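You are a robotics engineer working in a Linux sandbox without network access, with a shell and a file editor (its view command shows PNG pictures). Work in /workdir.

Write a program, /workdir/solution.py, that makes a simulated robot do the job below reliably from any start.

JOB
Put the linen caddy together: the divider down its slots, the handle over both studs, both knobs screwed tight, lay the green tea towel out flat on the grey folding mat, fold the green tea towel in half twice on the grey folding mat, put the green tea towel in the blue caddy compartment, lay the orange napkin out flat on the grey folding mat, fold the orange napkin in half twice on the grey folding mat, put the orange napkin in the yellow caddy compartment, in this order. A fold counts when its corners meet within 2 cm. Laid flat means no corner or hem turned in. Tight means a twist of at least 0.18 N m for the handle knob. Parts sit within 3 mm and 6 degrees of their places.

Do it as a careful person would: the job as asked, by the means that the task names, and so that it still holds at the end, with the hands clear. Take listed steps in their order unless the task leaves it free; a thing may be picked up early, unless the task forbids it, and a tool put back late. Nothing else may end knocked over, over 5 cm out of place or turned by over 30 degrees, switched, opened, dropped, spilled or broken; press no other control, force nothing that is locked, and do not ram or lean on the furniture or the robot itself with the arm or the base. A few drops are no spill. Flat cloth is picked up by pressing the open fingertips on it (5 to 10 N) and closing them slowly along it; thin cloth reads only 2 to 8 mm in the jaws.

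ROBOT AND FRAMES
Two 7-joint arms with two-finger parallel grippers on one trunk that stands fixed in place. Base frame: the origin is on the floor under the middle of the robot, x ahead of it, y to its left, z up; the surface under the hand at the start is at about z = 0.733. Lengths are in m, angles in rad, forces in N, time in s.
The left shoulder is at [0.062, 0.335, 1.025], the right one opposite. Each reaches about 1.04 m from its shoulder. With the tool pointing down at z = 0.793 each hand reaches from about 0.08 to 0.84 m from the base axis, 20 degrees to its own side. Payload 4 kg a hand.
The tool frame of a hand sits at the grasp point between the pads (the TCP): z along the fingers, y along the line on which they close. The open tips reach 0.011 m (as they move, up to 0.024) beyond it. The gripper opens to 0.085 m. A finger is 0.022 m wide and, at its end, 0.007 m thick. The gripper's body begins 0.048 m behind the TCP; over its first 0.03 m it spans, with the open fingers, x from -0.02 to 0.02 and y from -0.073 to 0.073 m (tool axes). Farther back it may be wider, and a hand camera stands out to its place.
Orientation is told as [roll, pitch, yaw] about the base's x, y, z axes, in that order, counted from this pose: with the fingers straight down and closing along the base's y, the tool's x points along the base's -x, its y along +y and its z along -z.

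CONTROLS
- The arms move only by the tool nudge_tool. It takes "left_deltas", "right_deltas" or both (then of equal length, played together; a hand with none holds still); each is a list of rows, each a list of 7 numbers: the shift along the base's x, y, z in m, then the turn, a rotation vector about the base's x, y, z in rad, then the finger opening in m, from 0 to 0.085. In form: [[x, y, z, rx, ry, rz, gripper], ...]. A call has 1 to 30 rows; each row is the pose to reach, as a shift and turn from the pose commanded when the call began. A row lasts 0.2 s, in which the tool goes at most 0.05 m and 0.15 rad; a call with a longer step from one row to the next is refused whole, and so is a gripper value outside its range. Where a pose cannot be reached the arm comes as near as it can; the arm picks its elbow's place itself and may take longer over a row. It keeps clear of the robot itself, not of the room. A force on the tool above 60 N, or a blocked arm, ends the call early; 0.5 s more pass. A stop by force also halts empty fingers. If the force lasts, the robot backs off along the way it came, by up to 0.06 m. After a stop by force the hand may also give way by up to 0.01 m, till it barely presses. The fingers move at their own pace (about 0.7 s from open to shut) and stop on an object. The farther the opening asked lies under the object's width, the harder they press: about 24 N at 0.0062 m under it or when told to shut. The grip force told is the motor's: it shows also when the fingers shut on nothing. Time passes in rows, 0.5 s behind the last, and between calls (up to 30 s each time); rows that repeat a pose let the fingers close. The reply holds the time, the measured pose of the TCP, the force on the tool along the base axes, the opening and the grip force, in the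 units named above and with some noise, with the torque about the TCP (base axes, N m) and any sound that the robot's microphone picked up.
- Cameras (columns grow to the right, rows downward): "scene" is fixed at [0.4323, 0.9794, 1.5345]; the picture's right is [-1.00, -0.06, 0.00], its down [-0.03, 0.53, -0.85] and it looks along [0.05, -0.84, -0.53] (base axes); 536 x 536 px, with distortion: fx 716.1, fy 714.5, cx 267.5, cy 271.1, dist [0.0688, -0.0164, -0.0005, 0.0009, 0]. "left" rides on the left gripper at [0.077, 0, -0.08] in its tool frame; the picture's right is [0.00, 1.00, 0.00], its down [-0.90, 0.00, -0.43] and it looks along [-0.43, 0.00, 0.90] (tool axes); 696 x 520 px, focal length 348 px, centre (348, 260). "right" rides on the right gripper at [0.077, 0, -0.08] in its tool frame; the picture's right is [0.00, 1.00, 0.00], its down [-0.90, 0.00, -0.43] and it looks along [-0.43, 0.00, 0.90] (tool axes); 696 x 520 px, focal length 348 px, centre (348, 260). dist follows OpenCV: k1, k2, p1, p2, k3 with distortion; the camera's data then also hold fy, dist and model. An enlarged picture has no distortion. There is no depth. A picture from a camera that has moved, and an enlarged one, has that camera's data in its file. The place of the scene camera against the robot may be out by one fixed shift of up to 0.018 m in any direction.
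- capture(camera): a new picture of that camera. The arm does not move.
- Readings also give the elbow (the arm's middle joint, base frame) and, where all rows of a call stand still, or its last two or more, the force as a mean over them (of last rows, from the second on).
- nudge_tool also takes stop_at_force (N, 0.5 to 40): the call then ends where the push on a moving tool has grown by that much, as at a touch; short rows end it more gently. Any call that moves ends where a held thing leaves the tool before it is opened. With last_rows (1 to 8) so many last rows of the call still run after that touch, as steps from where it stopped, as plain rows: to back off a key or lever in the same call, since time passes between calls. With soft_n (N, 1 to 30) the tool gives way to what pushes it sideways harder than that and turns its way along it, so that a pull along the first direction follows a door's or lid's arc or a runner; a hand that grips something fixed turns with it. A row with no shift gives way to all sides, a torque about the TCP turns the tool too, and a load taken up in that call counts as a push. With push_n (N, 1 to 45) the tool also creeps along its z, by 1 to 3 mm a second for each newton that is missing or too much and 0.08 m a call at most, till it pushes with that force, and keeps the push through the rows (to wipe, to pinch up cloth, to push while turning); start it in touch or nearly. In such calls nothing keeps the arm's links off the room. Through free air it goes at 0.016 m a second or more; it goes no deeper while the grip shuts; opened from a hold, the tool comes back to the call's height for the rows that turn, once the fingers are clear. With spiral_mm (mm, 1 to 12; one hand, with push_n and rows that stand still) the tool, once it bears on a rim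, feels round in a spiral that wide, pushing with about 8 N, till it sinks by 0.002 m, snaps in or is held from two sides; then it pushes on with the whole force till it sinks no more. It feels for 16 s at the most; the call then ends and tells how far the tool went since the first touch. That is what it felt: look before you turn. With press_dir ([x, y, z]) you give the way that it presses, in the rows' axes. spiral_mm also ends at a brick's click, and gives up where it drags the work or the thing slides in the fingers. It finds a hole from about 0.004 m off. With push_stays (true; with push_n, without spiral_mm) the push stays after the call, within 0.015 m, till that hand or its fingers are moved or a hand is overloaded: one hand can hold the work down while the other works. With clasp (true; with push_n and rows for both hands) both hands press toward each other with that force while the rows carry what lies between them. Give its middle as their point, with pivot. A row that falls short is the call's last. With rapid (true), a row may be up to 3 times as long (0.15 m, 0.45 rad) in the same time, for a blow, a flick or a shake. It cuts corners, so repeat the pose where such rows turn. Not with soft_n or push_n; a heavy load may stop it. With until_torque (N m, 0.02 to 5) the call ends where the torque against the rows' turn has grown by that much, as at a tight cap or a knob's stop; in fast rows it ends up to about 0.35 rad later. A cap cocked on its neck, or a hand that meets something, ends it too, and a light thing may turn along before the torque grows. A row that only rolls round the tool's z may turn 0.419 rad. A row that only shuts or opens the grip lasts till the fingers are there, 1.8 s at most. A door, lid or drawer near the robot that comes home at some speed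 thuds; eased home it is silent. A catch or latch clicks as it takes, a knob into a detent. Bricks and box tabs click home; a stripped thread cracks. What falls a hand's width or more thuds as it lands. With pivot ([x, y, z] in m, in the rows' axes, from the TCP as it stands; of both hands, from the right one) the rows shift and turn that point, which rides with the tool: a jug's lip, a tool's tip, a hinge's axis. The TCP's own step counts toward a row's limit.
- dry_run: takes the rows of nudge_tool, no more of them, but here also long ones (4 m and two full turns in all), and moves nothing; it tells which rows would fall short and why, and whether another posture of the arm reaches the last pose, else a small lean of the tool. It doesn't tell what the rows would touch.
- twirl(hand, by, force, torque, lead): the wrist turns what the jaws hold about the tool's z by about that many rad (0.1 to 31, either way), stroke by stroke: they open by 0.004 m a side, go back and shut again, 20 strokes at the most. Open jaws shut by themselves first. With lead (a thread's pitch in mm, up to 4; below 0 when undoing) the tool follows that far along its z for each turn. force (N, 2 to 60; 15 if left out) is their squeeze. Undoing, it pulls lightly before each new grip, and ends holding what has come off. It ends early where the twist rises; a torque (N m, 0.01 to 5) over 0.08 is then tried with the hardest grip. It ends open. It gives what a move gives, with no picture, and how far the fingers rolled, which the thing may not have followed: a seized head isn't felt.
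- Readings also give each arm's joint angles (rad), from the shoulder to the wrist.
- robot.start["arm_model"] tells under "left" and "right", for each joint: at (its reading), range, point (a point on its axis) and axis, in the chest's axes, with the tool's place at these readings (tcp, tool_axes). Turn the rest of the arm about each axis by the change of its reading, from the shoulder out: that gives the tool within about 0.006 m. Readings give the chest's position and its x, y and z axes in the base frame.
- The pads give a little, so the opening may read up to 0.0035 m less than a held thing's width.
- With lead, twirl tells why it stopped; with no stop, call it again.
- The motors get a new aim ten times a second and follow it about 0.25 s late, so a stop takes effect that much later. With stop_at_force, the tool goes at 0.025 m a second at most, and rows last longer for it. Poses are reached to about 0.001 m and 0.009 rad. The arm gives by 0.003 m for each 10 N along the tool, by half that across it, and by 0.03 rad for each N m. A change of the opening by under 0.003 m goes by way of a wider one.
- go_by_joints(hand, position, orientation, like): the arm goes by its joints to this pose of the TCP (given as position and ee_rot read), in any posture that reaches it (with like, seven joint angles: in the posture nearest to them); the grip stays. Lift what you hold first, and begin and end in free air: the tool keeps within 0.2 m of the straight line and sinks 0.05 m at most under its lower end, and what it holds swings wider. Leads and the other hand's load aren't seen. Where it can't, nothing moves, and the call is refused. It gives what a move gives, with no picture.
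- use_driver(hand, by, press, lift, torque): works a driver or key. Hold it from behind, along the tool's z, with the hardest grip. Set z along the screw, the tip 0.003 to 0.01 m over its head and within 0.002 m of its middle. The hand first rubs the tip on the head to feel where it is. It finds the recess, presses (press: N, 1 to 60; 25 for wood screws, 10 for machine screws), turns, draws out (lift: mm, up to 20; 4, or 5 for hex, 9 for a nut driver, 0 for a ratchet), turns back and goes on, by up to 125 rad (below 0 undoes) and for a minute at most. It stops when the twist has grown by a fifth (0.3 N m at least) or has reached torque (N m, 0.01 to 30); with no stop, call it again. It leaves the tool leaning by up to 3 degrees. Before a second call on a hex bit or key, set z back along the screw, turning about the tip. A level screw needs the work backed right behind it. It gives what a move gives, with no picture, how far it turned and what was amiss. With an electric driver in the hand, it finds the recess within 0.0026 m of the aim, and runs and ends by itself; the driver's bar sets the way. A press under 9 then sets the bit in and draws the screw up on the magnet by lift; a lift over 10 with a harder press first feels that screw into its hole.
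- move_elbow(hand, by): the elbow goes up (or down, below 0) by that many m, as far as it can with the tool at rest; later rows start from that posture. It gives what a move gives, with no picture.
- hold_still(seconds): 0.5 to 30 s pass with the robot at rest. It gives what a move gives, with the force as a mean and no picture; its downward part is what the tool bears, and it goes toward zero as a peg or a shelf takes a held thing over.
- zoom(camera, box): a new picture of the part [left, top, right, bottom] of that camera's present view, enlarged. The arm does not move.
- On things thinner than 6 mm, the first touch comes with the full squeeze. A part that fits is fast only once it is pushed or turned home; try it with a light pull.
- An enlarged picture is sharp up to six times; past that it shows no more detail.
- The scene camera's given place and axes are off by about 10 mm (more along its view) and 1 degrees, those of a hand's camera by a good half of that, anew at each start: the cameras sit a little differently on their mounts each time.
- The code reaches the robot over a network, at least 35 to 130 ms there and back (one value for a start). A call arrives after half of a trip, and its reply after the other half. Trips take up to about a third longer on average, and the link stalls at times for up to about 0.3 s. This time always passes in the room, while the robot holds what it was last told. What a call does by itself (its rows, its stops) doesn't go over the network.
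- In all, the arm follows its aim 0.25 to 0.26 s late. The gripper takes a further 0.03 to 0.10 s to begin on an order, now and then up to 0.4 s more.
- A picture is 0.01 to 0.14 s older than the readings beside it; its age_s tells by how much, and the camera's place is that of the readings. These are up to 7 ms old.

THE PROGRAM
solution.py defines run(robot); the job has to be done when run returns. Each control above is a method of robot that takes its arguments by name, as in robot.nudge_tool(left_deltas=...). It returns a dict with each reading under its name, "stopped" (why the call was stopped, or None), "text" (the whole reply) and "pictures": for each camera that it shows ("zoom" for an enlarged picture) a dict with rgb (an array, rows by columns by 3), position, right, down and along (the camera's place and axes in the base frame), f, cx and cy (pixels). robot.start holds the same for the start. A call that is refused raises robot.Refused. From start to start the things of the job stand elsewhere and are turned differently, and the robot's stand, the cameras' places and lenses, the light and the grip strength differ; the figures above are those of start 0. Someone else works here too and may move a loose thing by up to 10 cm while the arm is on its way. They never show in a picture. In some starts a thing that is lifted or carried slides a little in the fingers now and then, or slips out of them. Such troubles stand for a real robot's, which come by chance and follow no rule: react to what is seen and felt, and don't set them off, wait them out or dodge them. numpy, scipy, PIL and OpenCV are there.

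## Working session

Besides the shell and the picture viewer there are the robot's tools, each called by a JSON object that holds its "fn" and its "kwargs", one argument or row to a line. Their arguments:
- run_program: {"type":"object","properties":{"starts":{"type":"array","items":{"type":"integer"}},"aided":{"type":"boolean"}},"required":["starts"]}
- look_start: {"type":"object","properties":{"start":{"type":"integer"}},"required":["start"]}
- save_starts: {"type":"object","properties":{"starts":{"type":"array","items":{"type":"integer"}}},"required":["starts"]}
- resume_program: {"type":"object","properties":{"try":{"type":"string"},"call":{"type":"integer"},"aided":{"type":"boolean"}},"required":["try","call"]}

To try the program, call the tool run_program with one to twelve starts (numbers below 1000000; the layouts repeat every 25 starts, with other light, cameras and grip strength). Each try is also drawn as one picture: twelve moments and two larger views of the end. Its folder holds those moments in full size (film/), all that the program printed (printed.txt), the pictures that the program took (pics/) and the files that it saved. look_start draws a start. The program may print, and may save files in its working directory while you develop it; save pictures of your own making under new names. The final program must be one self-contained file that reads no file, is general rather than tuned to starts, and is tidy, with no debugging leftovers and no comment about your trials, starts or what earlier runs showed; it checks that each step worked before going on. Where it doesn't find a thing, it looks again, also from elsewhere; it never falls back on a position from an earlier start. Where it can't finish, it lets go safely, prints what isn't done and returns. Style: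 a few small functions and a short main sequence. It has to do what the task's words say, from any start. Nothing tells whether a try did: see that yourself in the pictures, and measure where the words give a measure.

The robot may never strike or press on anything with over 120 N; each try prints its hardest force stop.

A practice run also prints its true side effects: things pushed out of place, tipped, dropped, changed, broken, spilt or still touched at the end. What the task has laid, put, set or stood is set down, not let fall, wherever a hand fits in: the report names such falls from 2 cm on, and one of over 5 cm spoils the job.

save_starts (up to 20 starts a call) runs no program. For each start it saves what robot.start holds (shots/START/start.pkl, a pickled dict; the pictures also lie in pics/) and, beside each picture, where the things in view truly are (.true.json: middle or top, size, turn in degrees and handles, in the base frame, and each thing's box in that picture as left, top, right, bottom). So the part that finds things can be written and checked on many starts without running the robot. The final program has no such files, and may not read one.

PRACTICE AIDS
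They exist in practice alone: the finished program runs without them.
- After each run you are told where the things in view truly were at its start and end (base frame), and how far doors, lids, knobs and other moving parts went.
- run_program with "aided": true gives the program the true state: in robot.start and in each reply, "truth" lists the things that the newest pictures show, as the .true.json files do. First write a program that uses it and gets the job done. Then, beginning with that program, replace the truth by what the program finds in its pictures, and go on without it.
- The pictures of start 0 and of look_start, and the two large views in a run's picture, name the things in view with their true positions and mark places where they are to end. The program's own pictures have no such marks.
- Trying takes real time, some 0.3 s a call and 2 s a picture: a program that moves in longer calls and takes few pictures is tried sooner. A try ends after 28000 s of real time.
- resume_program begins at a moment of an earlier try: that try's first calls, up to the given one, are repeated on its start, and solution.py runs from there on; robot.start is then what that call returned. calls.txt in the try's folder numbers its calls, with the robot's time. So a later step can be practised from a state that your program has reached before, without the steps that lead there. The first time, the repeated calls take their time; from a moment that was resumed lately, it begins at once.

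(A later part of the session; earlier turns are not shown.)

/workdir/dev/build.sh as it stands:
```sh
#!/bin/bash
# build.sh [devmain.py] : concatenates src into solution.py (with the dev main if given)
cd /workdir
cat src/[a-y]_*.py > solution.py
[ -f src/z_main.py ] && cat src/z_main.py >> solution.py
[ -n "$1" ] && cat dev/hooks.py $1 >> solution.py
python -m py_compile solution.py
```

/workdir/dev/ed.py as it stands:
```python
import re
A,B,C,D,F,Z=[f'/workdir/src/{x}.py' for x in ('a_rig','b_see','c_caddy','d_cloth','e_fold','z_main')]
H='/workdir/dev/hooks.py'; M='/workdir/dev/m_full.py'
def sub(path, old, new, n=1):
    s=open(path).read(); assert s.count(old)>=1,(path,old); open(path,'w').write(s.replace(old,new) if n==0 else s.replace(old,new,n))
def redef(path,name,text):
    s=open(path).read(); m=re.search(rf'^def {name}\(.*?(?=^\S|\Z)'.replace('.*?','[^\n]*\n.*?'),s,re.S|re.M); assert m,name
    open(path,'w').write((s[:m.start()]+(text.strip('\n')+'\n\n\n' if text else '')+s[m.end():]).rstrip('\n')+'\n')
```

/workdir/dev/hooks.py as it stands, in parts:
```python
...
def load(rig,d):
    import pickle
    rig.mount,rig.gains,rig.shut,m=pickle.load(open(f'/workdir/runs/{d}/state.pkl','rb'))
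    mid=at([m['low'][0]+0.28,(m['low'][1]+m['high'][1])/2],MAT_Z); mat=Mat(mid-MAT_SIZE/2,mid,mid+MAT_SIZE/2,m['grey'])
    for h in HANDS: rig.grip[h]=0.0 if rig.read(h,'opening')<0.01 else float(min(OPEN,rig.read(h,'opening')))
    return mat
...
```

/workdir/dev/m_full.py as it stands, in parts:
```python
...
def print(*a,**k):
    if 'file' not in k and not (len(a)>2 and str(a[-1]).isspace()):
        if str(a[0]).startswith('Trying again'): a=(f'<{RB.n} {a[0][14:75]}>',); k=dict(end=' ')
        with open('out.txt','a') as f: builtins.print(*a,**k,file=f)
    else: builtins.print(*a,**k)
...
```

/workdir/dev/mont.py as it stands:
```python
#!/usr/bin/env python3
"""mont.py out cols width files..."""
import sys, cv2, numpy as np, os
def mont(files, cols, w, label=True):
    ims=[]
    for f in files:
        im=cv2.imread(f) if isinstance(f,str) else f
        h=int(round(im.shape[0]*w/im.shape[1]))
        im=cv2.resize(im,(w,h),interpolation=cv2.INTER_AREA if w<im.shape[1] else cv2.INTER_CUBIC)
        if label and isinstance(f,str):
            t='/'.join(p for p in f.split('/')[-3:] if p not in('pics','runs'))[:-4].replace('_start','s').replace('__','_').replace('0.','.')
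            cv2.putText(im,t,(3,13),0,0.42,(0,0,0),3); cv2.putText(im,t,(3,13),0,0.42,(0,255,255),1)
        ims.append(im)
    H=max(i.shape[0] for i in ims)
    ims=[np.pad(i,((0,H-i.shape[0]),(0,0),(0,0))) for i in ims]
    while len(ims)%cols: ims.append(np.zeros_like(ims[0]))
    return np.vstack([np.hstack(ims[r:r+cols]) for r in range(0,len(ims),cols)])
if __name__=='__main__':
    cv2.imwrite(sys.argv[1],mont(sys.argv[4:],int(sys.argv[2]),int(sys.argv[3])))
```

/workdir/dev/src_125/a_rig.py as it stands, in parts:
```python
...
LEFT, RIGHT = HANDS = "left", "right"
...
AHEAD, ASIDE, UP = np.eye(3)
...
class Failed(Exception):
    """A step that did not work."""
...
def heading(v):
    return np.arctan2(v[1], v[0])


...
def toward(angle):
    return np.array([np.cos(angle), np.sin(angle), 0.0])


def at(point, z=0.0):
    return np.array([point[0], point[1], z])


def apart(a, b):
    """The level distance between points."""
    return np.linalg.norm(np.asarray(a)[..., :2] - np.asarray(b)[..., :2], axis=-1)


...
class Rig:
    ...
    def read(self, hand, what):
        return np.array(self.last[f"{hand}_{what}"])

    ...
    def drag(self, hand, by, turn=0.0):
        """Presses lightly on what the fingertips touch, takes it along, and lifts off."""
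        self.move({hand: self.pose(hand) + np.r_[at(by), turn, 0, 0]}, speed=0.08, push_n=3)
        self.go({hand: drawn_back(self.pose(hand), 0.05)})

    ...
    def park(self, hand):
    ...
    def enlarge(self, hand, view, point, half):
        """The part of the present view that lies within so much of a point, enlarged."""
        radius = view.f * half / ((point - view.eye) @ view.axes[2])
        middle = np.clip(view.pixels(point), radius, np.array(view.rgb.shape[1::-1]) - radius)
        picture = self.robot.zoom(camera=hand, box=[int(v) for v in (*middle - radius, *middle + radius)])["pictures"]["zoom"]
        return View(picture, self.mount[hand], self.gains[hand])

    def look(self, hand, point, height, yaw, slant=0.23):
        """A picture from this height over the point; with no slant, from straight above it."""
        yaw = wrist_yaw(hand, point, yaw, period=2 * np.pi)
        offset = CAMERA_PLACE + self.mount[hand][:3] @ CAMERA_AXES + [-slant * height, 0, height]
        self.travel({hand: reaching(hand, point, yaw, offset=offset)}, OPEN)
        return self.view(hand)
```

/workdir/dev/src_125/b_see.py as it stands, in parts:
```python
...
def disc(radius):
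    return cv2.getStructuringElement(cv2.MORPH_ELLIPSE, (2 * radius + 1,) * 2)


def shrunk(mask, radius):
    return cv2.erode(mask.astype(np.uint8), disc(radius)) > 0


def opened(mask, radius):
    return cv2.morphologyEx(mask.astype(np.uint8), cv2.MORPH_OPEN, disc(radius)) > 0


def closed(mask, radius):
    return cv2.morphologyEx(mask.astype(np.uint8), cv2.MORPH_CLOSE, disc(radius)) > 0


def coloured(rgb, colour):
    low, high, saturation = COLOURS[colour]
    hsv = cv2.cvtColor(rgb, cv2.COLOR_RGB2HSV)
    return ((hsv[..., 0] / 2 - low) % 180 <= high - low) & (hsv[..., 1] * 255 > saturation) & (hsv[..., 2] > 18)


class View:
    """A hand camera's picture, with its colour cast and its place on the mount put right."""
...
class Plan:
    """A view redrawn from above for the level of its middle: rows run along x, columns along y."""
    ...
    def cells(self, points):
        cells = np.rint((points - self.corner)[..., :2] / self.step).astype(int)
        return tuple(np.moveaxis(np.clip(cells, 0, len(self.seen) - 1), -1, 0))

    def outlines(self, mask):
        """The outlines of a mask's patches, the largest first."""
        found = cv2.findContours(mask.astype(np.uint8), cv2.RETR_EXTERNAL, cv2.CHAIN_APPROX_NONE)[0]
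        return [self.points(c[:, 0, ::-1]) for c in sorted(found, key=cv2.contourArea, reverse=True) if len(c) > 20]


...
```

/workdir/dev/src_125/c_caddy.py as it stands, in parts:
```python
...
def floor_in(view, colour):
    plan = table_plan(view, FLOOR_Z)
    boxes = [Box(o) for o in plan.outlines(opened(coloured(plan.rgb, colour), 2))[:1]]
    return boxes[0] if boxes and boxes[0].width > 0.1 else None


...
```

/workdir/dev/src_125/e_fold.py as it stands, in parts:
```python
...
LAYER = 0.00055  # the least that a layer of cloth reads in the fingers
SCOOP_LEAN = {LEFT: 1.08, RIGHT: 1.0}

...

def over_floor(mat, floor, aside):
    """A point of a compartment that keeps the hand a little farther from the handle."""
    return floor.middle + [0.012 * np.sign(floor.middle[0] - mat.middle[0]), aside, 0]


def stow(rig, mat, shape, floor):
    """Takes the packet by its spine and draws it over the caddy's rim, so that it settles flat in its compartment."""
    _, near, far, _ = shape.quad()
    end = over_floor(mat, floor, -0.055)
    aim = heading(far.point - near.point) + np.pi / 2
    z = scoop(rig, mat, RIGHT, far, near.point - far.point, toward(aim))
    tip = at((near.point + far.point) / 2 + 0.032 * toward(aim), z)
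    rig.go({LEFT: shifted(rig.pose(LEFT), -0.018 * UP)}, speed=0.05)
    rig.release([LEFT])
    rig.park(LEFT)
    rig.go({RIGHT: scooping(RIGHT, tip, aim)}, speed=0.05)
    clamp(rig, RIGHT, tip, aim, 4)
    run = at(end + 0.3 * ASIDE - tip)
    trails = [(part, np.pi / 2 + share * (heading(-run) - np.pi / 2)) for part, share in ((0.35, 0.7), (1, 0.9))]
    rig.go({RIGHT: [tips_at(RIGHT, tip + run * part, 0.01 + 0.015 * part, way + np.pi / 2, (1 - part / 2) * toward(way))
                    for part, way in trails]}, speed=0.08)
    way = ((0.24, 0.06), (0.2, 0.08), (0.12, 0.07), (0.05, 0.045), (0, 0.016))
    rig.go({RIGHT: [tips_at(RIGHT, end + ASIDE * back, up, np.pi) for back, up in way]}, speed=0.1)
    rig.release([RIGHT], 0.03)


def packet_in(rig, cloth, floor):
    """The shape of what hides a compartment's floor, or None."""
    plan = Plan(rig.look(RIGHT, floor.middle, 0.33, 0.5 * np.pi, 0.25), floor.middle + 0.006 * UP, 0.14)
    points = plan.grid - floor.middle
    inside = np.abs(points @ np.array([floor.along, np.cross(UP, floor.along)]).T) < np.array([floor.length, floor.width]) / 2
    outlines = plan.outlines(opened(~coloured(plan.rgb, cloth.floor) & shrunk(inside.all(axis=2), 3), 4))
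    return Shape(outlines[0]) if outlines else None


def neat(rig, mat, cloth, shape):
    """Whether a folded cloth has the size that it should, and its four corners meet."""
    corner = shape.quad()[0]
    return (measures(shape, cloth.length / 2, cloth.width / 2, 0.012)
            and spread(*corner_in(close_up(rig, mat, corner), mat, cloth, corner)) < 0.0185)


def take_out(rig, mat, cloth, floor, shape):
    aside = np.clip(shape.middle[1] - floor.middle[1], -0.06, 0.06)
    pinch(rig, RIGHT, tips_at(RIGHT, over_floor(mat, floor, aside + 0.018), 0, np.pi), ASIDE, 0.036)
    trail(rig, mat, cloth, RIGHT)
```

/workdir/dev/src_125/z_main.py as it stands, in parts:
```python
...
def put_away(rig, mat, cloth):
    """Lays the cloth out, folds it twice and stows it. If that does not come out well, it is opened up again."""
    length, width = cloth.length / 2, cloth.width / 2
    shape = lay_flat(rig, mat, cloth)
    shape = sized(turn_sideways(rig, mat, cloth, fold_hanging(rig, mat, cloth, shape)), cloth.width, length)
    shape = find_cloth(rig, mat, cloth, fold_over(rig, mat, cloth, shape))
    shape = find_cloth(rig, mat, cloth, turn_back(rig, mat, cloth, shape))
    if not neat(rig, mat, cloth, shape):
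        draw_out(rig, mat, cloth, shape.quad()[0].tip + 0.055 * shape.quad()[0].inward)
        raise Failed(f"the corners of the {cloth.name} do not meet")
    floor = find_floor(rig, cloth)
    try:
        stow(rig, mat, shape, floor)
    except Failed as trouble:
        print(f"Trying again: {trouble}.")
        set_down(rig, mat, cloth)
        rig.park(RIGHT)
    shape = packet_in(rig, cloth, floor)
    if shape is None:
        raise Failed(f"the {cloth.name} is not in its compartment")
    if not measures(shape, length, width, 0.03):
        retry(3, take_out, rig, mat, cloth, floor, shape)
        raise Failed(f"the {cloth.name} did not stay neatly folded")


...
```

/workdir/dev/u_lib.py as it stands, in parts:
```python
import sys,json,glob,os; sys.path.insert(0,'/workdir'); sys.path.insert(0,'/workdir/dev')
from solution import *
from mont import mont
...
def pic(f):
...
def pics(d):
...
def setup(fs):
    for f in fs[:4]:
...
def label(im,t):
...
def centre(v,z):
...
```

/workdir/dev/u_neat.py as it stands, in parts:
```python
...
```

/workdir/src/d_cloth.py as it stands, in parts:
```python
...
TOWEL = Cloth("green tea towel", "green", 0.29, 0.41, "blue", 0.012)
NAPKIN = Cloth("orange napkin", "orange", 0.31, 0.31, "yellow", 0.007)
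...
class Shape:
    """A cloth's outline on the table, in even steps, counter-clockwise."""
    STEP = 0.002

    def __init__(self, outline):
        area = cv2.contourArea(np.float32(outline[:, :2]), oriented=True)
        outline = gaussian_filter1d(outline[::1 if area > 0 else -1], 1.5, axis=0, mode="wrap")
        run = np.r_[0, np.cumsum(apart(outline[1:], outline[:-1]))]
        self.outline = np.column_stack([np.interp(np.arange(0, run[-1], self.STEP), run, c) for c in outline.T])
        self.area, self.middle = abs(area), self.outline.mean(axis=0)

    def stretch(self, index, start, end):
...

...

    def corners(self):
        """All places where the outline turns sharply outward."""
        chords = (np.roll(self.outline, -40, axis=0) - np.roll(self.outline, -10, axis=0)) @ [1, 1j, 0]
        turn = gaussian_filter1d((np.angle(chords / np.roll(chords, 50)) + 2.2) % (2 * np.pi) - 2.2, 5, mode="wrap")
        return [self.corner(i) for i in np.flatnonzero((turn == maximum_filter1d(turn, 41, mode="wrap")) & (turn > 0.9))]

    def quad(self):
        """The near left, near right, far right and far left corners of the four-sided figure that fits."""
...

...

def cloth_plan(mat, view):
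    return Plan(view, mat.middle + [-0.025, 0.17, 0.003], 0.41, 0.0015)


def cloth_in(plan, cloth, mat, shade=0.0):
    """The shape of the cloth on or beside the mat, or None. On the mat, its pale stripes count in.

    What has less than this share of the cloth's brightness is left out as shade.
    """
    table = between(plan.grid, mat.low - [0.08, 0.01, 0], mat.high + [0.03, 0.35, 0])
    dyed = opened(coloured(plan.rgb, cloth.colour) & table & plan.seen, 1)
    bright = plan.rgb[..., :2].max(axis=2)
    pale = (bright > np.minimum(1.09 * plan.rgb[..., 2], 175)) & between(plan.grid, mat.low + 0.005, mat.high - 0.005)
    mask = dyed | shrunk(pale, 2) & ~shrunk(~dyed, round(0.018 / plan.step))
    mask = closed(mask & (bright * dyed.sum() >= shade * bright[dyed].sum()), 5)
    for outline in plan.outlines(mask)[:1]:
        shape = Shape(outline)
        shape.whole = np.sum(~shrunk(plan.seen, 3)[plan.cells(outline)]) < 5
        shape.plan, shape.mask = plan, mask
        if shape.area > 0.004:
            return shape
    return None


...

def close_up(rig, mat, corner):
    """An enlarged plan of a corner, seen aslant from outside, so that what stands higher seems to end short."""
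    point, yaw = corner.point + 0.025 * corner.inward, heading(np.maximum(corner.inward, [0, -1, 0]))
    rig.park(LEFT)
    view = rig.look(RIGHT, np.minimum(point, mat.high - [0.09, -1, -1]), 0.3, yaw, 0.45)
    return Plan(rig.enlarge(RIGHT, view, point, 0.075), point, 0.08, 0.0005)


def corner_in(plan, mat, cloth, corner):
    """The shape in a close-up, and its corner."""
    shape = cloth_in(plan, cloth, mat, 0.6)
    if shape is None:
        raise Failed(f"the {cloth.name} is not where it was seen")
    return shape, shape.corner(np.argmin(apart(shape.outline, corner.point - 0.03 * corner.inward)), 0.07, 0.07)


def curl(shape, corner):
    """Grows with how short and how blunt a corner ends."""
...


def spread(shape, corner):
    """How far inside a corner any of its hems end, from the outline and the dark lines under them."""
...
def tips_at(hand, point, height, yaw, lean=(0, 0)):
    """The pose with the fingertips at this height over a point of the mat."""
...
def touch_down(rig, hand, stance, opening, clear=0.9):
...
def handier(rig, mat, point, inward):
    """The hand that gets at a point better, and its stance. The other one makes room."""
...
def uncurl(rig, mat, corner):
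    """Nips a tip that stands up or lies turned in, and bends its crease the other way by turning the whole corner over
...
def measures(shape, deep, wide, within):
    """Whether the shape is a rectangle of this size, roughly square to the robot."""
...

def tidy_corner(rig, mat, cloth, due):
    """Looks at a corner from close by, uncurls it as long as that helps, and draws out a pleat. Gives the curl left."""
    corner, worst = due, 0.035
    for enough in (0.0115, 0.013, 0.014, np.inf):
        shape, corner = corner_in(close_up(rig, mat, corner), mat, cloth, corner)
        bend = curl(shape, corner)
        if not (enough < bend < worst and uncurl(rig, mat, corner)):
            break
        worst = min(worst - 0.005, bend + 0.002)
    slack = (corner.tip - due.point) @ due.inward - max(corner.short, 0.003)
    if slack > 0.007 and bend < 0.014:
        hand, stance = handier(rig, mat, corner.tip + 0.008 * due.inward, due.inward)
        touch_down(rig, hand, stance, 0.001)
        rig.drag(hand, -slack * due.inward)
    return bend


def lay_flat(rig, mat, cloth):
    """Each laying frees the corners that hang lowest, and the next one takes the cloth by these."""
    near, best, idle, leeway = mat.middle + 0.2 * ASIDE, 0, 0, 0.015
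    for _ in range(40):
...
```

View /workdir/view/a.png

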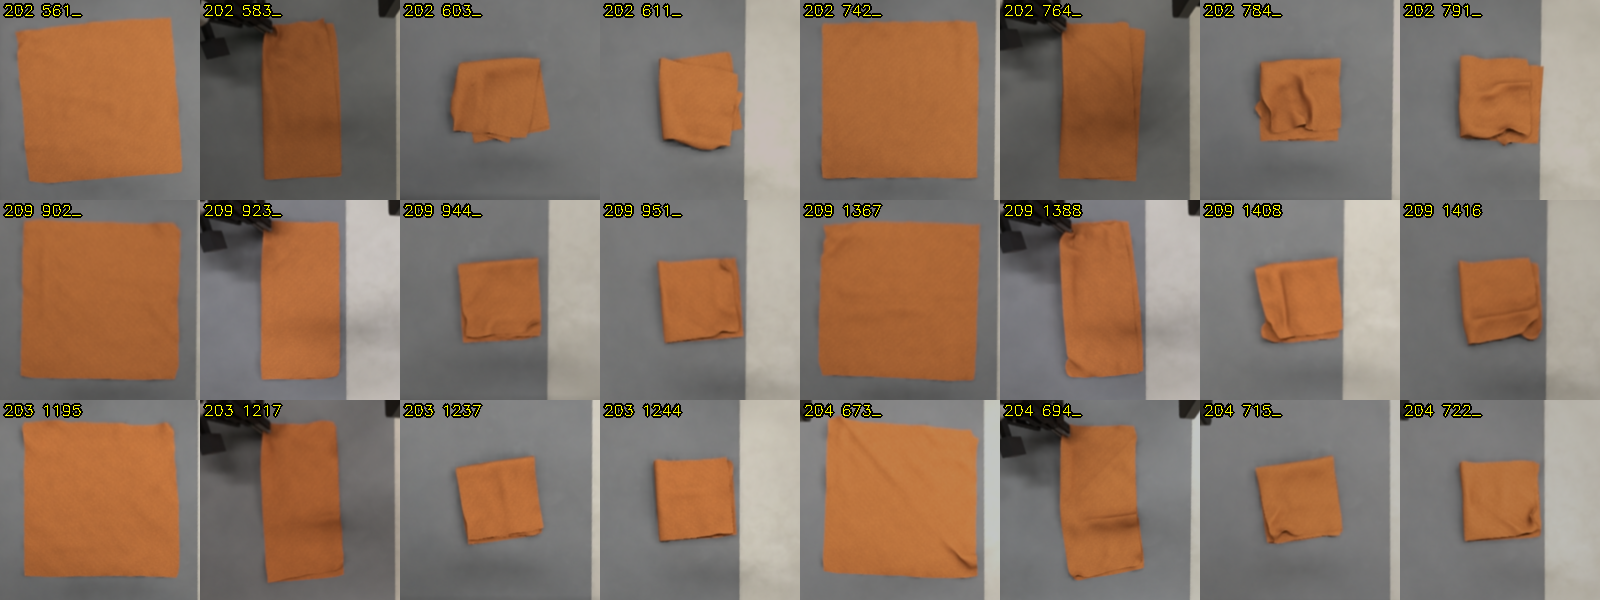

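```bash
cd /workdir && cat > /tmp/e2.py <<'E'
import sys; sys.path.insert(0,'/workdir/dev')
from ed import *
redef(D,'tidy_corner','''def tidy_corner(rig, mat, cloth, due):
    """Looks at a corner from close by, uncurls it as long as that helps, and draws out a pleat. Gives the curl left."""
    def inspect(near):
        shape, seen = corner_in(close_up(rig, mat, near), mat, cloth, near)
        slack = (seen.tip - due.point) @ due.inward - max(seen.short, 0.003)
        return seen, slack * (slack > 0.007), curl(shape, seen), spread(shape, seen)
    corner, worst = due, 0.035
    for enough in (0.0115, 0.013, 0.014, np.inf):
        corner, pleat, bend, ragged = inspect(corner)
        bend = bend if pleat else max(bend, ragged - 0.001)
        if not (enough < bend < worst and uncurl(rig, mat, corner)):
            break
        worst = min(worst - 0.005, bend + 0.002)
    if pleat and bend < 0.014:
        hand, stance = handier(rig, mat, corner.tip + 0.008 * due.inward, due.inward)
        touch_down(rig, hand, stance, 0.001)
        rig.drag(hand, -pleat * due.inward)
        _, _, bend, ragged = inspect(due)
    return max(bend, ragged + 0.001)
''')
sub(D,'''    return shape, shape.corner(np.argmin(apart(shape.outline, corner.point - 0.03 * corner.inward)), 0.07, 0.07)''','''    return shape, shape.corner_near(corner)''')
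sub(D,'''    def corners(self):''','''    def corner_near(self, corner):
        return self.corner(np.argmin(apart(self.outline, corner.point - 0.03 * corner.inward)), 0.07, 0.07)

    def corners(self):''')
sub(D,'''    """A cloth's outline on the table, in even steps, counter-clockwise."""''','''    """A cloth's outline in even steps, counter-clockwise, with the plan and the mask that show it."""''')
sub(D,'''    def __init__(self, outline):
''','''    def __init__(self, plan, mask, outline):
        self.plan, self.mask = plan, mask
        self.whole = np.sum(~shrunk(plan.seen, 3)[plan.cells(outline)]) < 5
''')
sub(D,'''def cloth_plan(mat, view):''','''def shape_in(plan, mask):
    """The shape of the mask's largest patch, or None if that is too small for a cloth."""
    shapes = [Shape(plan, mask, outline) for outline in plan.outlines(mask)[:1]]
    return shapes[0] if shapes and shapes[0].area > 0.004 else None


def cloth_plan(mat, view):''')
sub(D,'''    mask = closed(mask & (bright * dyed.sum() >= shade * bright[dyed].sum()), 5)
    for outline in plan.outlines(mask)[:1]:
        shape = Shape(outline)
        shape.whole = np.sum(~shrunk(plan.seen, 3)[plan.cells(outline)]) < 5
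        shape.plan, shape.mask = plan, mask
        if shape.area > 0.004:
            return shape
    return None
''','''    return shape_in(plan, closed(mask & (bright * dyed.sum() >= shade * bright[dyed].sum()), 5))
''')
redef(F,'over_floor','''def over_floor(mat, floor, aside):
    """A point of a compartment that keeps the hand's camera, or a wrist that has to lean, off the handle."""
    point = floor.middle + aside * ASIDE
    return point + AHEAD * (-0.012 if point[0] < mat.middle[0] else 0.003 + 0.08 * tips_at(RIGHT, point, 0, np.pi)[4])
''')
sub(F,"end = over_floor(mat, floor, -0.055)","end = over_floor(mat, floor, -0.044)")
sub(F,"tip = at((near.point + far.point) / 2 + 0.032 * toward(aim), z)","tip = at(0.47 * near.point + 0.53 * far.point + 0.032 * toward(aim), z)")
redef(F,'packet_in','''def packet_in(plan, cloth, floor):
    """The shape of what hides a compartment's floor, or None."""
    places = np.abs((plan.grid - floor.middle) @ np.transpose([floor.along, np.cross(UP, floor.along)]))
    inside = np.all(places < np.array([floor.length, floor.width]) / 2 - 0.003, axis=2)
    return shape_in(plan, opened(~coloured(plan.rgb, cloth.floor) & inside & plan.seen, 4))


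def stowed(rig, cloth, floor):
    """The shape of the cloth in its compartment, and whether it is still neatly folded."""
    view = rig.look(RIGHT, floor.middle, 0.33, 0.5 * np.pi, 0.25)
    shape = packet_in(Plan(view, floor.middle + 0.006 * UP, 0.14), cloth, floor)
    if shape is None:
        raise Failed(f"the {cloth.name} is not in its compartment")
    if not measures(shape, cloth.length / 2, cloth.width / 2, 0.03):
        return shape, False
    corner = shape.quad()[0]
    close = packet_in(enlarged(rig, view, corner), cloth, floor)
    return shape, close is not None and spread(close, close.corner_near(corner)) < MEETING
''')
sub(F,"corner)) < 0.0185)","corner)) < MEETING)")
sub(F,"SCOOP_LEAN =","MEETING = 0.0165  # how close the corners must seem, to be safely within 2 cm\nSCOOP_LEAN =")
redef(D,'close_up','''def enlarged(rig, view, corner):
    point = corner.point + 0.025 * corner.inward
    return Plan(rig.enlarge(RIGHT, view, point, 0.075), point, 0.08, 0.0005)


def close_up(rig, mat, corner):
    """An enlarged plan of a corner, seen aslant from outside, so that what stands higher seems to end short."""
    aim = np.minimum(corner.point + 0.025 * corner.inward, mat.high - [0.09, -1, -1])
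    rig.park(LEFT)
    return enlarged(rig, rig.look(RIGHT, aim, 0.3, heading(np.maximum(corner.inward, [0, -1, 0])), 0.45), corner)
''')
sub(Z,'''    shape = packet_in(rig, cloth, floor)
    if shape is None:
        raise Failed(f"the {cloth.name} is not in its compartment")
    if not measures(shape, length, width, 0.03):
''','''    shape, folded = stowed(rig, cloth, floor)
    if not folded:
''')
sub(Z,"    length, width = cloth.length / 2, cloth.width / 2\n","")
sub(Z,"cloth.width, length)","cloth.width, cloth.length / 2)")
E
python /tmp/e2.py && dev/build.sh
cat > dev/u_box.py <<'E'
from u_lib import *
ims=[];cs=[]
for run in sys.argv[1:]:
  for d in sorted(glob.glob(f'/workdir/runs/{run}_start*')):
    fs=pics(d); mat,g=setup(fs); V=lambda f:View(pic(f),np.zeros(6),g)
    for i,f in enumerate(fs):
        if 'right' not in f: continue
        e=json.load(open(f[:-4]+'.json'))['position']
        if not (e[1]<mat.low[1]-0.1 and 1.04<e[2]<1.085 and i>60): continue
        v=V(f); cloth=TOWEL if centre(v,.74)[0]<mat.middle[0] else NAPKIN
        prev=[q for q in fs[:i] if 'right' in q]
        fl=floor_in(V(prev[-1]),cloth.floor) or floor_in(V(prev[-2]),cloth.floor)
        if fl is None: continue
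        p=Plan(v,fl.middle+0.006*UP,0.14); s=packet_in(p,cloth,fl)
        if s is None: print(f,'none'); continue
        c=s.quad()[0]; z=V(fs[i+1]) if i+1<len(fs) and 'zoom' in fs[i+1] and int(run)>125 else v
        pp=Plan(z,c.point+0.025*c.inward,0.08,0.0005); s2=packet_in(pp,cloth,fl); c2=s2.corner_near(c)
        im=np.ascontiguousarray(np.uint8(pp.rgb.clip(0,255))); im[pp.cells(s2.outline)]=(255,255,255); cv2.circle(im,tuple(int(q) for q in pp.cells(c2.point)[::-1]),2,(255,0,0),-1)
        u=np.clip(np.array(pp.cells(c2.point+0.015*c2.inward)),70,250)
        cs.append(label(im[u[0]-70:u[0]+70,u[1]-70:u[1]+70,::-1],f'{d[-3:]} S{spread(s2,c2)*1000:.0f}'))
        ims.append(label(np.uint8(p.rgb.clip(0,255))[...,::-1],f'{d[-3:]} {os.path.basename(f)[:4]}'))
cv2.imwrite('/workdir/view/a.png',mont(ims,9,170)); cv2.imwrite('/workdir/view/b.png',mont(cs,9,170))
E
python dev/u_box.py 125 124
```

```text
(no output)
```

View /workdir/view/b.png

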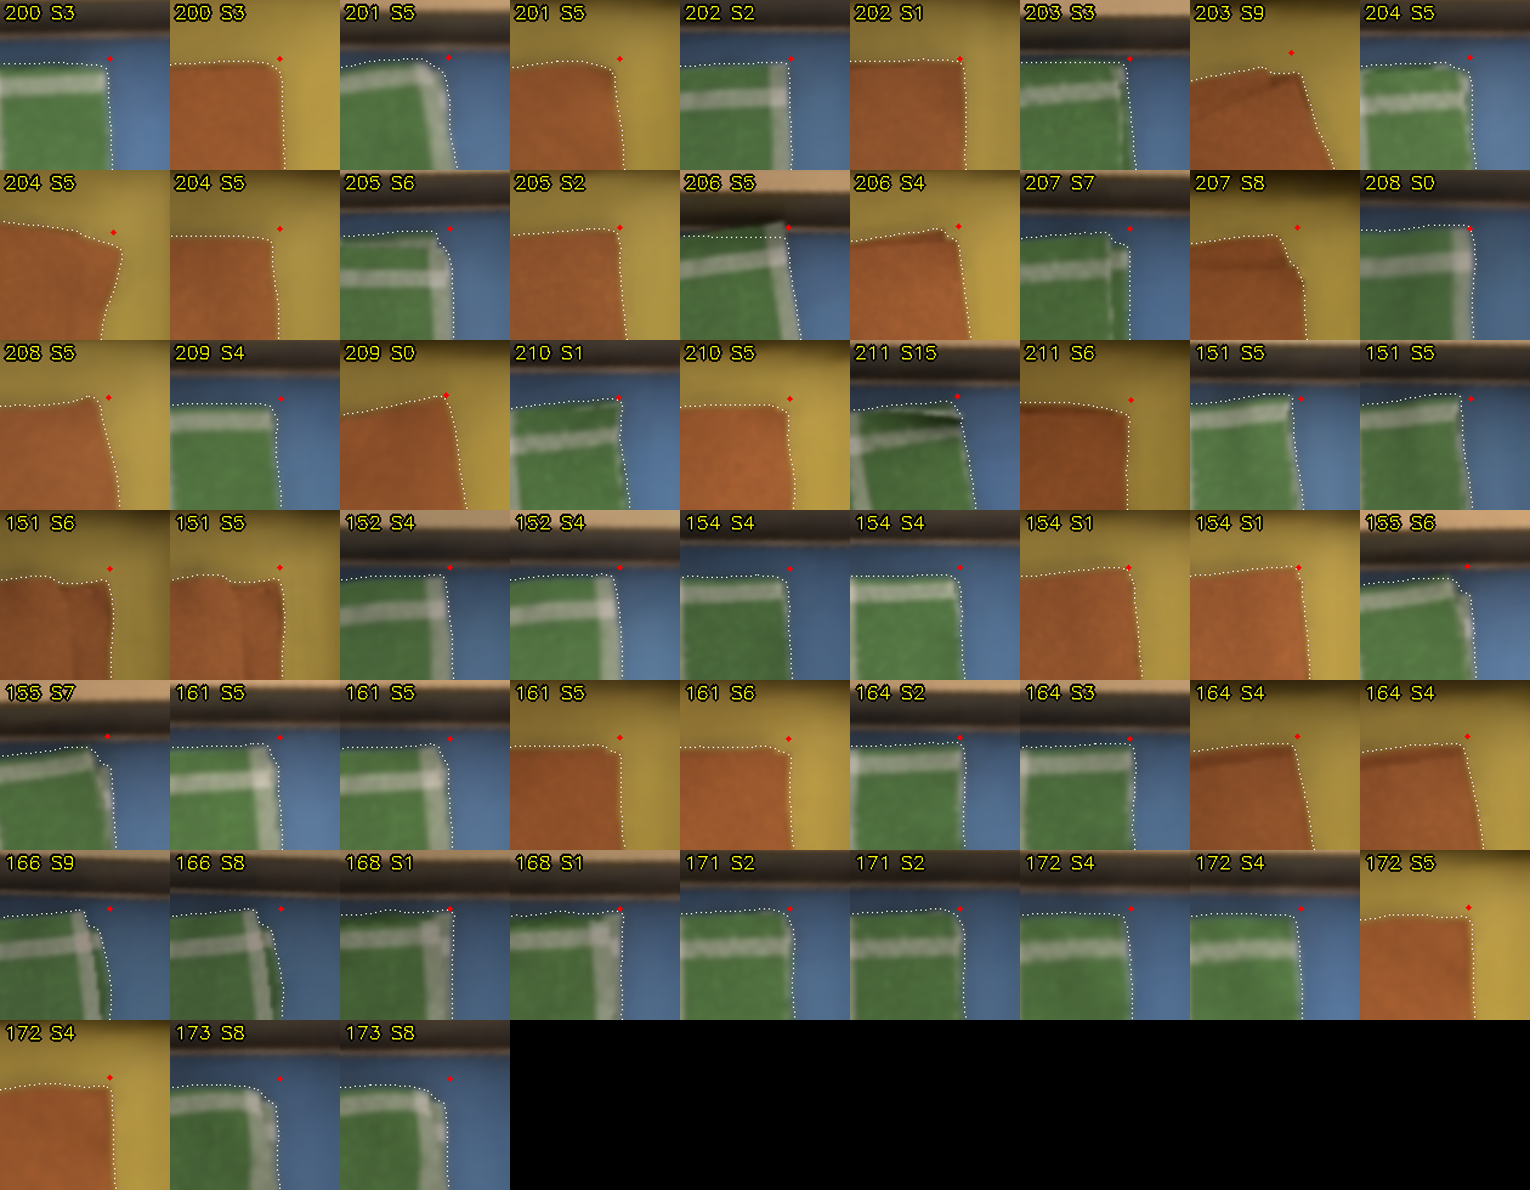

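```bash
cd /workdir && python - <<'E'
s=open('dev/u_box.py').read()
s=s.replace("        u=np.clip","""        light=cv2.GaussianBlur(np.log(pp.rgb[...,:2].max(axis=2)+1),(0,0),1.5); gr=np.hypot(*np.gradient(light))*shrunk(coloured(pp.rgb,cloth.colour),6)
        if (d,cloth) in done or cloth is TOWEL and len(done)>6: continue
        done.add((d,cloth)); im=cv2.applyColorMap(np.uint8((gr/0.02*255).clip(0,255)),cv2.COLORMAP_JET)[...,::-1]
        u=np.clip""").replace("ims=[];","ims=[];done=set();").replace("mont(cs,9,170)","mont(cs,10,140)")
open('dev/u_box2.py','w').write(s)
E
python dev/u_box2.py 125 124
```

```text
(no output)
```

View /workdir/view/b.png

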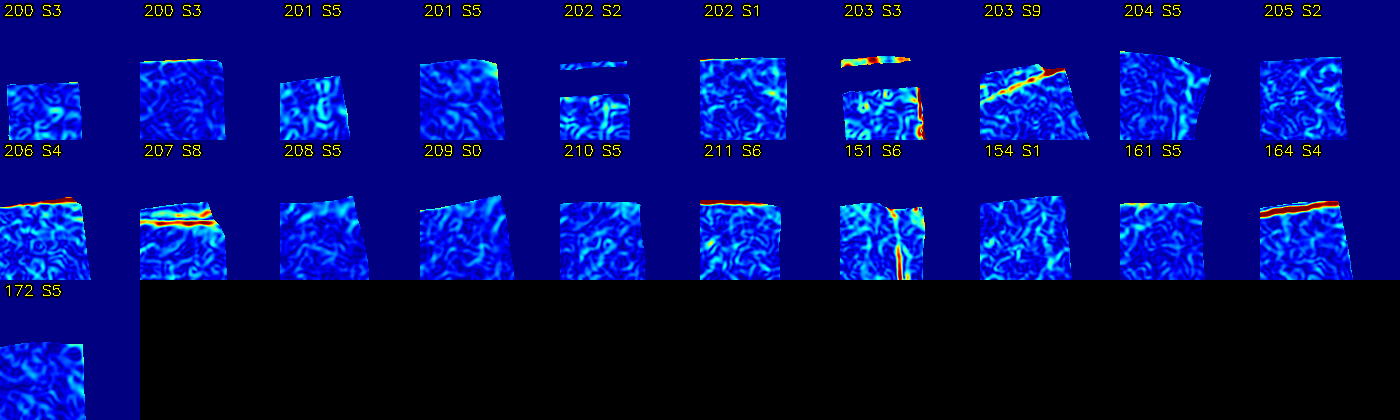

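```bash
cd /workdir && cat > /tmp/e3.py <<'E'
import sys; sys.path.insert(0,'/workdir/dev')
from ed import *
redef(D,'enlarged','')
redef(D,'close_up','''def close_up(rig, mat, corner):
    """An enlarged plan of a corner, seen aslant from outside, so that what stands higher seems to end short."""
    point, yaw = corner.point + 0.025 * corner.inward, heading(np.maximum(corner.inward, [0, -1, 0]))
    rig.park(LEFT)
    view = rig.look(RIGHT, np.minimum(point, mat.high - [0.09, -1, -1]), 0.3, yaw, 0.45)
    return Plan(rig.enlarge(RIGHT, view, point, 0.075), point, 0.08, 0.0005)
''')
redef(D,'spread','''def brightness(plan, blur):
    return cv2.GaussianBlur(np.log(plan.rgb[..., :2].max(axis=2) + 1), (0, 0), blur)


def steps_in(plan, cloth):
    """The lines along which the cloth's brightness jumps, as it does at a hem that is seen from above."""
    slope, plain = np.hypot(*np.gradient(brightness(plan, 1.5))), shrunk(coloured(plan.rgb, cloth.colour), 11)
    steep = slope > max(0.011, 3 * slope[plain].sum() / (plain.sum() + 1))
    return [line for line in plan.outlines(steep & plain) if len(line) > 50]


def spread(shape, corner, steps=()):
    """How far inside a corner any of its hems end, from the outline, the dark lines under them and these steps."""
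    plan = shape.plan
    dark = cv2.morphologyEx(brightness(plan, 0.7), cv2.MORPH_BLACKHAT, disc(4)) > 0.1
    lines = np.vstack([corner.point, shape.stretch(corner.index, -0.03, 0.03), *steps,
                       *plan.outlines(dark & shrunk(binary_fill_holes(shape.mask) & plan.seen, 3))])
    across = [toward(heading(corner.inward) + side * (np.pi - corner.angle) / 2) for side in (1, -1)]
    depths = (lines[apart(lines, corner.point) < 0.06] - corner.point) @ np.transpose(across)
    depths = depths[depths.max(axis=1) < 0.035 + depths.min(axis=1)]
    return np.hypot(*np.max(depths * (depths <= depths[:, ::-1]), axis=0))
''')
redef(F,'packet_in','''def packet_in(view, cloth, floor):
    """The shape of what hides a compartment's floor."""
    plan = Plan(view, floor.middle + 0.006 * UP, 0.14, 0.0005)
    places = np.abs((plan.grid - floor.middle) @ np.transpose([floor.along, np.cross(UP, floor.along)]))
    inside = np.all(places < np.array([floor.length, floor.width]) / 2 - 0.003, axis=2)
    shape = shape_in(plan, opened(~coloured(plan.rgb, cloth.floor) & inside, 6))
    if shape is None:
        raise Failed(f"the {cloth.name} is not in its compartment")
    return shape
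''')
redef(F,'stowed','')
sub(F,'''def take_out(''','''def still_neat(cloth, shape):
    """The same for a cloth in its compartment."""
    return (measures(shape, cloth.length / 2, cloth.width / 2, 0.03)
            and spread(shape, shape.corner_near(shape.quad()[0]), steps_in(shape.plan, cloth)) < MEETING)


def take_out(''')
sub(Z,'''    shape, folded = stowed(rig, cloth, floor)
    if not folded:
''','''    shape = packet_in(rig.look(RIGHT, floor.middle, 0.33, 0.5 * np.pi, 0.25), cloth, floor)
    if not still_neat(cloth, shape):
''')
s=open('dev/u_box.py').read()
a=s.index("        p=Plan(v,fl"); b=s.index("        im=np.asc")
s=s[:a]+"""        try: s2=packet_in(v,cloth,fl)
        except Failed: print(f,'none'); continue
        p=pp=s2.plan; c2=s2.corner_near(s2.quad()[0]); st=steps_in(pp,cloth); print(d[-3:],cloth.colour[0],'S%.0f'%(spread(s2,c2,st)*1000),'' if still_neat(cloth,s2) else 'NOT',end='| ')
"""+s[b:].replace("70,250","70,490").replace("spread(s2,c2)","spread(s2,c2,st)")
open('dev/u_box.py','w').write(s)
E
python /tmp/e3.py && dev/build.sh && python dev/u_box.py 125 124 121
```

```text
200 g S4 | 200 o S3 | 201 g S6 | 201 o S5 | 202 g S2 | 202 o S1 | 203 g S3 | 203 o S9 | 204 g S5 | 204 o S5 NOT| 204 o S6 | 205 g S6 | 205 o S2 | 206 g S4 | 206 o S4 | 207 g S13 | 207 o S8 | 208 g S0 | 208 o S5 | 209 g S5 | 209 o S1 | 210 g S1 | 210 o S5 | 211 g S14 | 211 o S6 | 151 g S4 | 151 g S5 | 151 o S6 | 151 o S5 | 152 g S4 | 152 g S4 | 154 g S4 | 154 g S4 | 154 o S1 | 154 o S1 | 155 g S7 | 155 g S7 NOT| 161 g S5 | 161 g S5 | 161 o S6 | 161 o S6 | 164 g S2 | 164 g S2 | 164 o S9 | 164 o S9 | 166 g S8 | 166 g S9 | 168 g S1 | 168 g S1 | 171 g S2 | 171 g S2 | 172 g S4 | 172 g S4 | 172 o S4 | 172 o S4 | 173 g S8 | 173 g S8 | 131 g S4 | 131 g S4 | 131 o S7 | 131 o S7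 | 133 o S3 | 133 o S3 | 133 o S16 | 133 o S15 | 137 g S7 | 137 g S7 | 137 o S4 | 137 o S3 | 142 o S3 | 142 o S4 | 149 o S4 | 149 o S4 | 149 o S6 | 149 o S7 | 
```

```bash
cd /workdir && cat > /tmp/d.py <<'E'
import sys; sys.path.insert(0,'/workdir/dev')
from u_lib import *
ims=[]
for d in ('125_start207','125_start203'):
    fs=pics('/workdir/runs/'+d); mat,g=setup(fs); V=lambda f:View(pic(f),np.zeros(6),g)
    fl=floor_in(V(fs[-2]),'yellow'); s=packet_in(V(fs[-1]),NAPKIN,fl); plan=s.plan
    slope, plain = np.hypot(*np.gradient(brightness(plan, 1.5))), shrunk(coloured(plan.rgb, 'orange'), 11)
    print(slope[plain].mean(),np.median(slope[plain]),[len(l) for l in steps_in(plan,NAPKIN)])
    ims.append(cv2.applyColorMap(np.uint8((slope*plain/0.02*255).clip(0,255)),cv2.COLORMAP_JET))
cv2.imwrite('/workdir/view/a.png',mont(ims,2,400))
E
python /tmp/d.py
```

```text
0.007325104 0.003749716 [734, 415, 192, 105, 219, 157, 112, 72, 55]
0.0100767985 0.005315409 [754, 242, 246, 263, 115, 103, 94, 84, 56]
```

View /workdir/view/a.png

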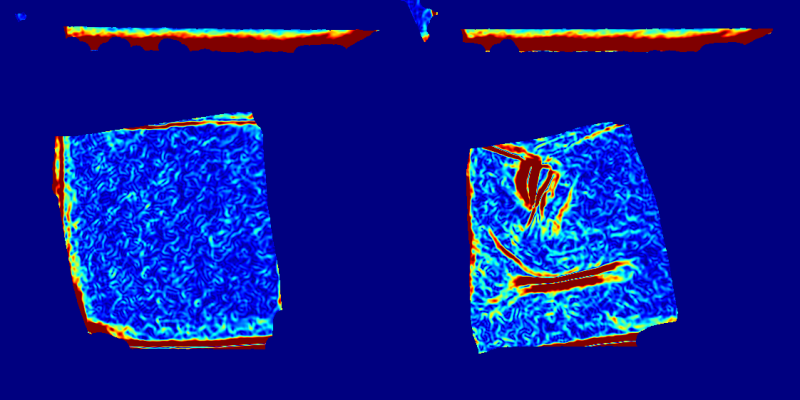

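```bash
cd /workdir && cat > /tmp/e4.py <<'E'
import sys; sys.path.insert(0,'/workdir/dev')
from ed import *
redef(D,'steps_in','''def steps_in(shape, cloth):
    """The lines along which the cloth's brightness jumps, as it does at a hem that is seen from above."""
    slope = np.hypot(*np.gradient(brightness(shape.plan, 1.5)))
    plain = shrunk(coloured(shape.plan.rgb, cloth.colour) & shape.mask, 11)
    steep = slope > max(0.011, 3 * np.median(slope[shape.mask]))
    return [line for line in shape.plan.outlines(steep & plain) if len(line) > 50]
''')
sub(F,'steps_in(shape.plan, cloth)','steps_in(shape, cloth)')
sub('/workdir/dev/u_box.py','steps_in(pp,cloth)','steps_in(s2,cloth)')
E
python /tmp/e4.py && dev/build.sh && python dev/u_box.py 125 124 121; echo; python dev/u_neat.py 125 | cut -d' ' -f1,3,4 | tr '\n' '|'; python dev/u_flat.py 125; awk 'length>120 {print FILENAME": "FNR": "length}' src/*.py | tr '\n' ' '; python -m pyflakes solution.py 2>&1 | head
```

```text
200 g S4 | 200 o S3 | 201 g S6 | 201 o S5 | 202 g S2 | 202 o S1 | 203 g S3 | 203 o S9 | 204 g S5 | 204 o S5 NOT| 204 o S6 | 205 g S6 | 205 o S2 | 206 g S4 | 206 o S4 | 207 g S7 | 207 o S23 NOT| 208 g S0 | 208 o S5 | 209 g S5 | 209 o S1 | 210 g S1 | 210 o S5 | 211 g S14 | 211 o S6 | 151 g S4 | 151 g S5 | 151 o S18 NOT| 151 o S18 NOT| 152 g S4 | 152 g S4 | 154 g S4 | 154 g S4 | 154 o S1 | 154 o S1 | 155 g S7 | 155 g S7 NOT| 161 g S5 | 161 g S5 | 161 o S6 | 161 o S6 | 164 g S2 | 164 g S2 | 164 o S10 | 164 o S13 | 166 g S8 | 166 g S9 | 168 g S1 | 168 g S1 | 171 g S2 | 171 g S2 | 172 g S4 | 172 g S4 | 172 o S4 | 172 o S4 | 173 g S8 | 173 g S8 | 131 g S4 | 131 g S4 | 131 o S10 | 131 o S9 | 133 o S3 | 133 o S3 | 133 o S16 | 133 o S15 | 137 g S7 | 137 g S7 | 137 o S16 | 137 o S16 | 142 o S9 | 142 o S4 | 149 o S10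 | 149 o S10 | 149 o S10 | 149 o S11 | 
200 green S9.7|200 orange S11.3|201 green S10.8|201 orange S5.7|202 green S7.9|202 no neat|202 no neat|202 orange S12.9|203 green S9.2|203 orange S18.1|204 green S11.6|204 orange S16.6|204 orange S4.5|205 green S16.1|205 orange S0.6|206 green S6.7|206 orange S9.9|207 green S14.1|207 orange S4.4|208 green S7.7|208 orange S9.0|209 green S8.9|209 orange S38.9|209 no neat|209 orange S8.4|210 green S14.2|210 orange S15.0|211 green S17.0|211 orange S12.7|203 green k19 S10.7
207 orange k11 S11.4
211 green k12 S15.3
src/a_rig.py: 120: 125 src/a_rig.py: 273: 126 src/c_caddy.py: 8: 122 src/c_caddy.py: 14: 126 src/c_caddy.py: 93: 124 src/c_caddy.py: 269: 127 src/c_caddy.py: 286: 123 src/c_caddy.py: 287: 144 src/d_cloth.py: 56: 121 src/d_cloth.py: 246: 121 src/d_cloth.py: 268: 122 src/d_cloth.py: 275: 124 src/d_cloth.py: 295: 123 src/d_cloth.py: 329: 148 src/d_cloth.py: 330: 121 src/d_cloth.py: 372: 130 src/d_cloth.py: 403: 123 src/d_cloth.py: 405: 125 src/d_cloth.py: 446: 128 src/d_cloth.py: 493: 122 src/e_fold.py: 44: 121 src/e_fold.py: 63: 122 src/e_fold.py: 86: 130 src/e_fold.py: 110: 121 src/e_fold.py: 118: 127 src/e_fold.py: 129: 123 
python3.13: No module named pyflakes
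```

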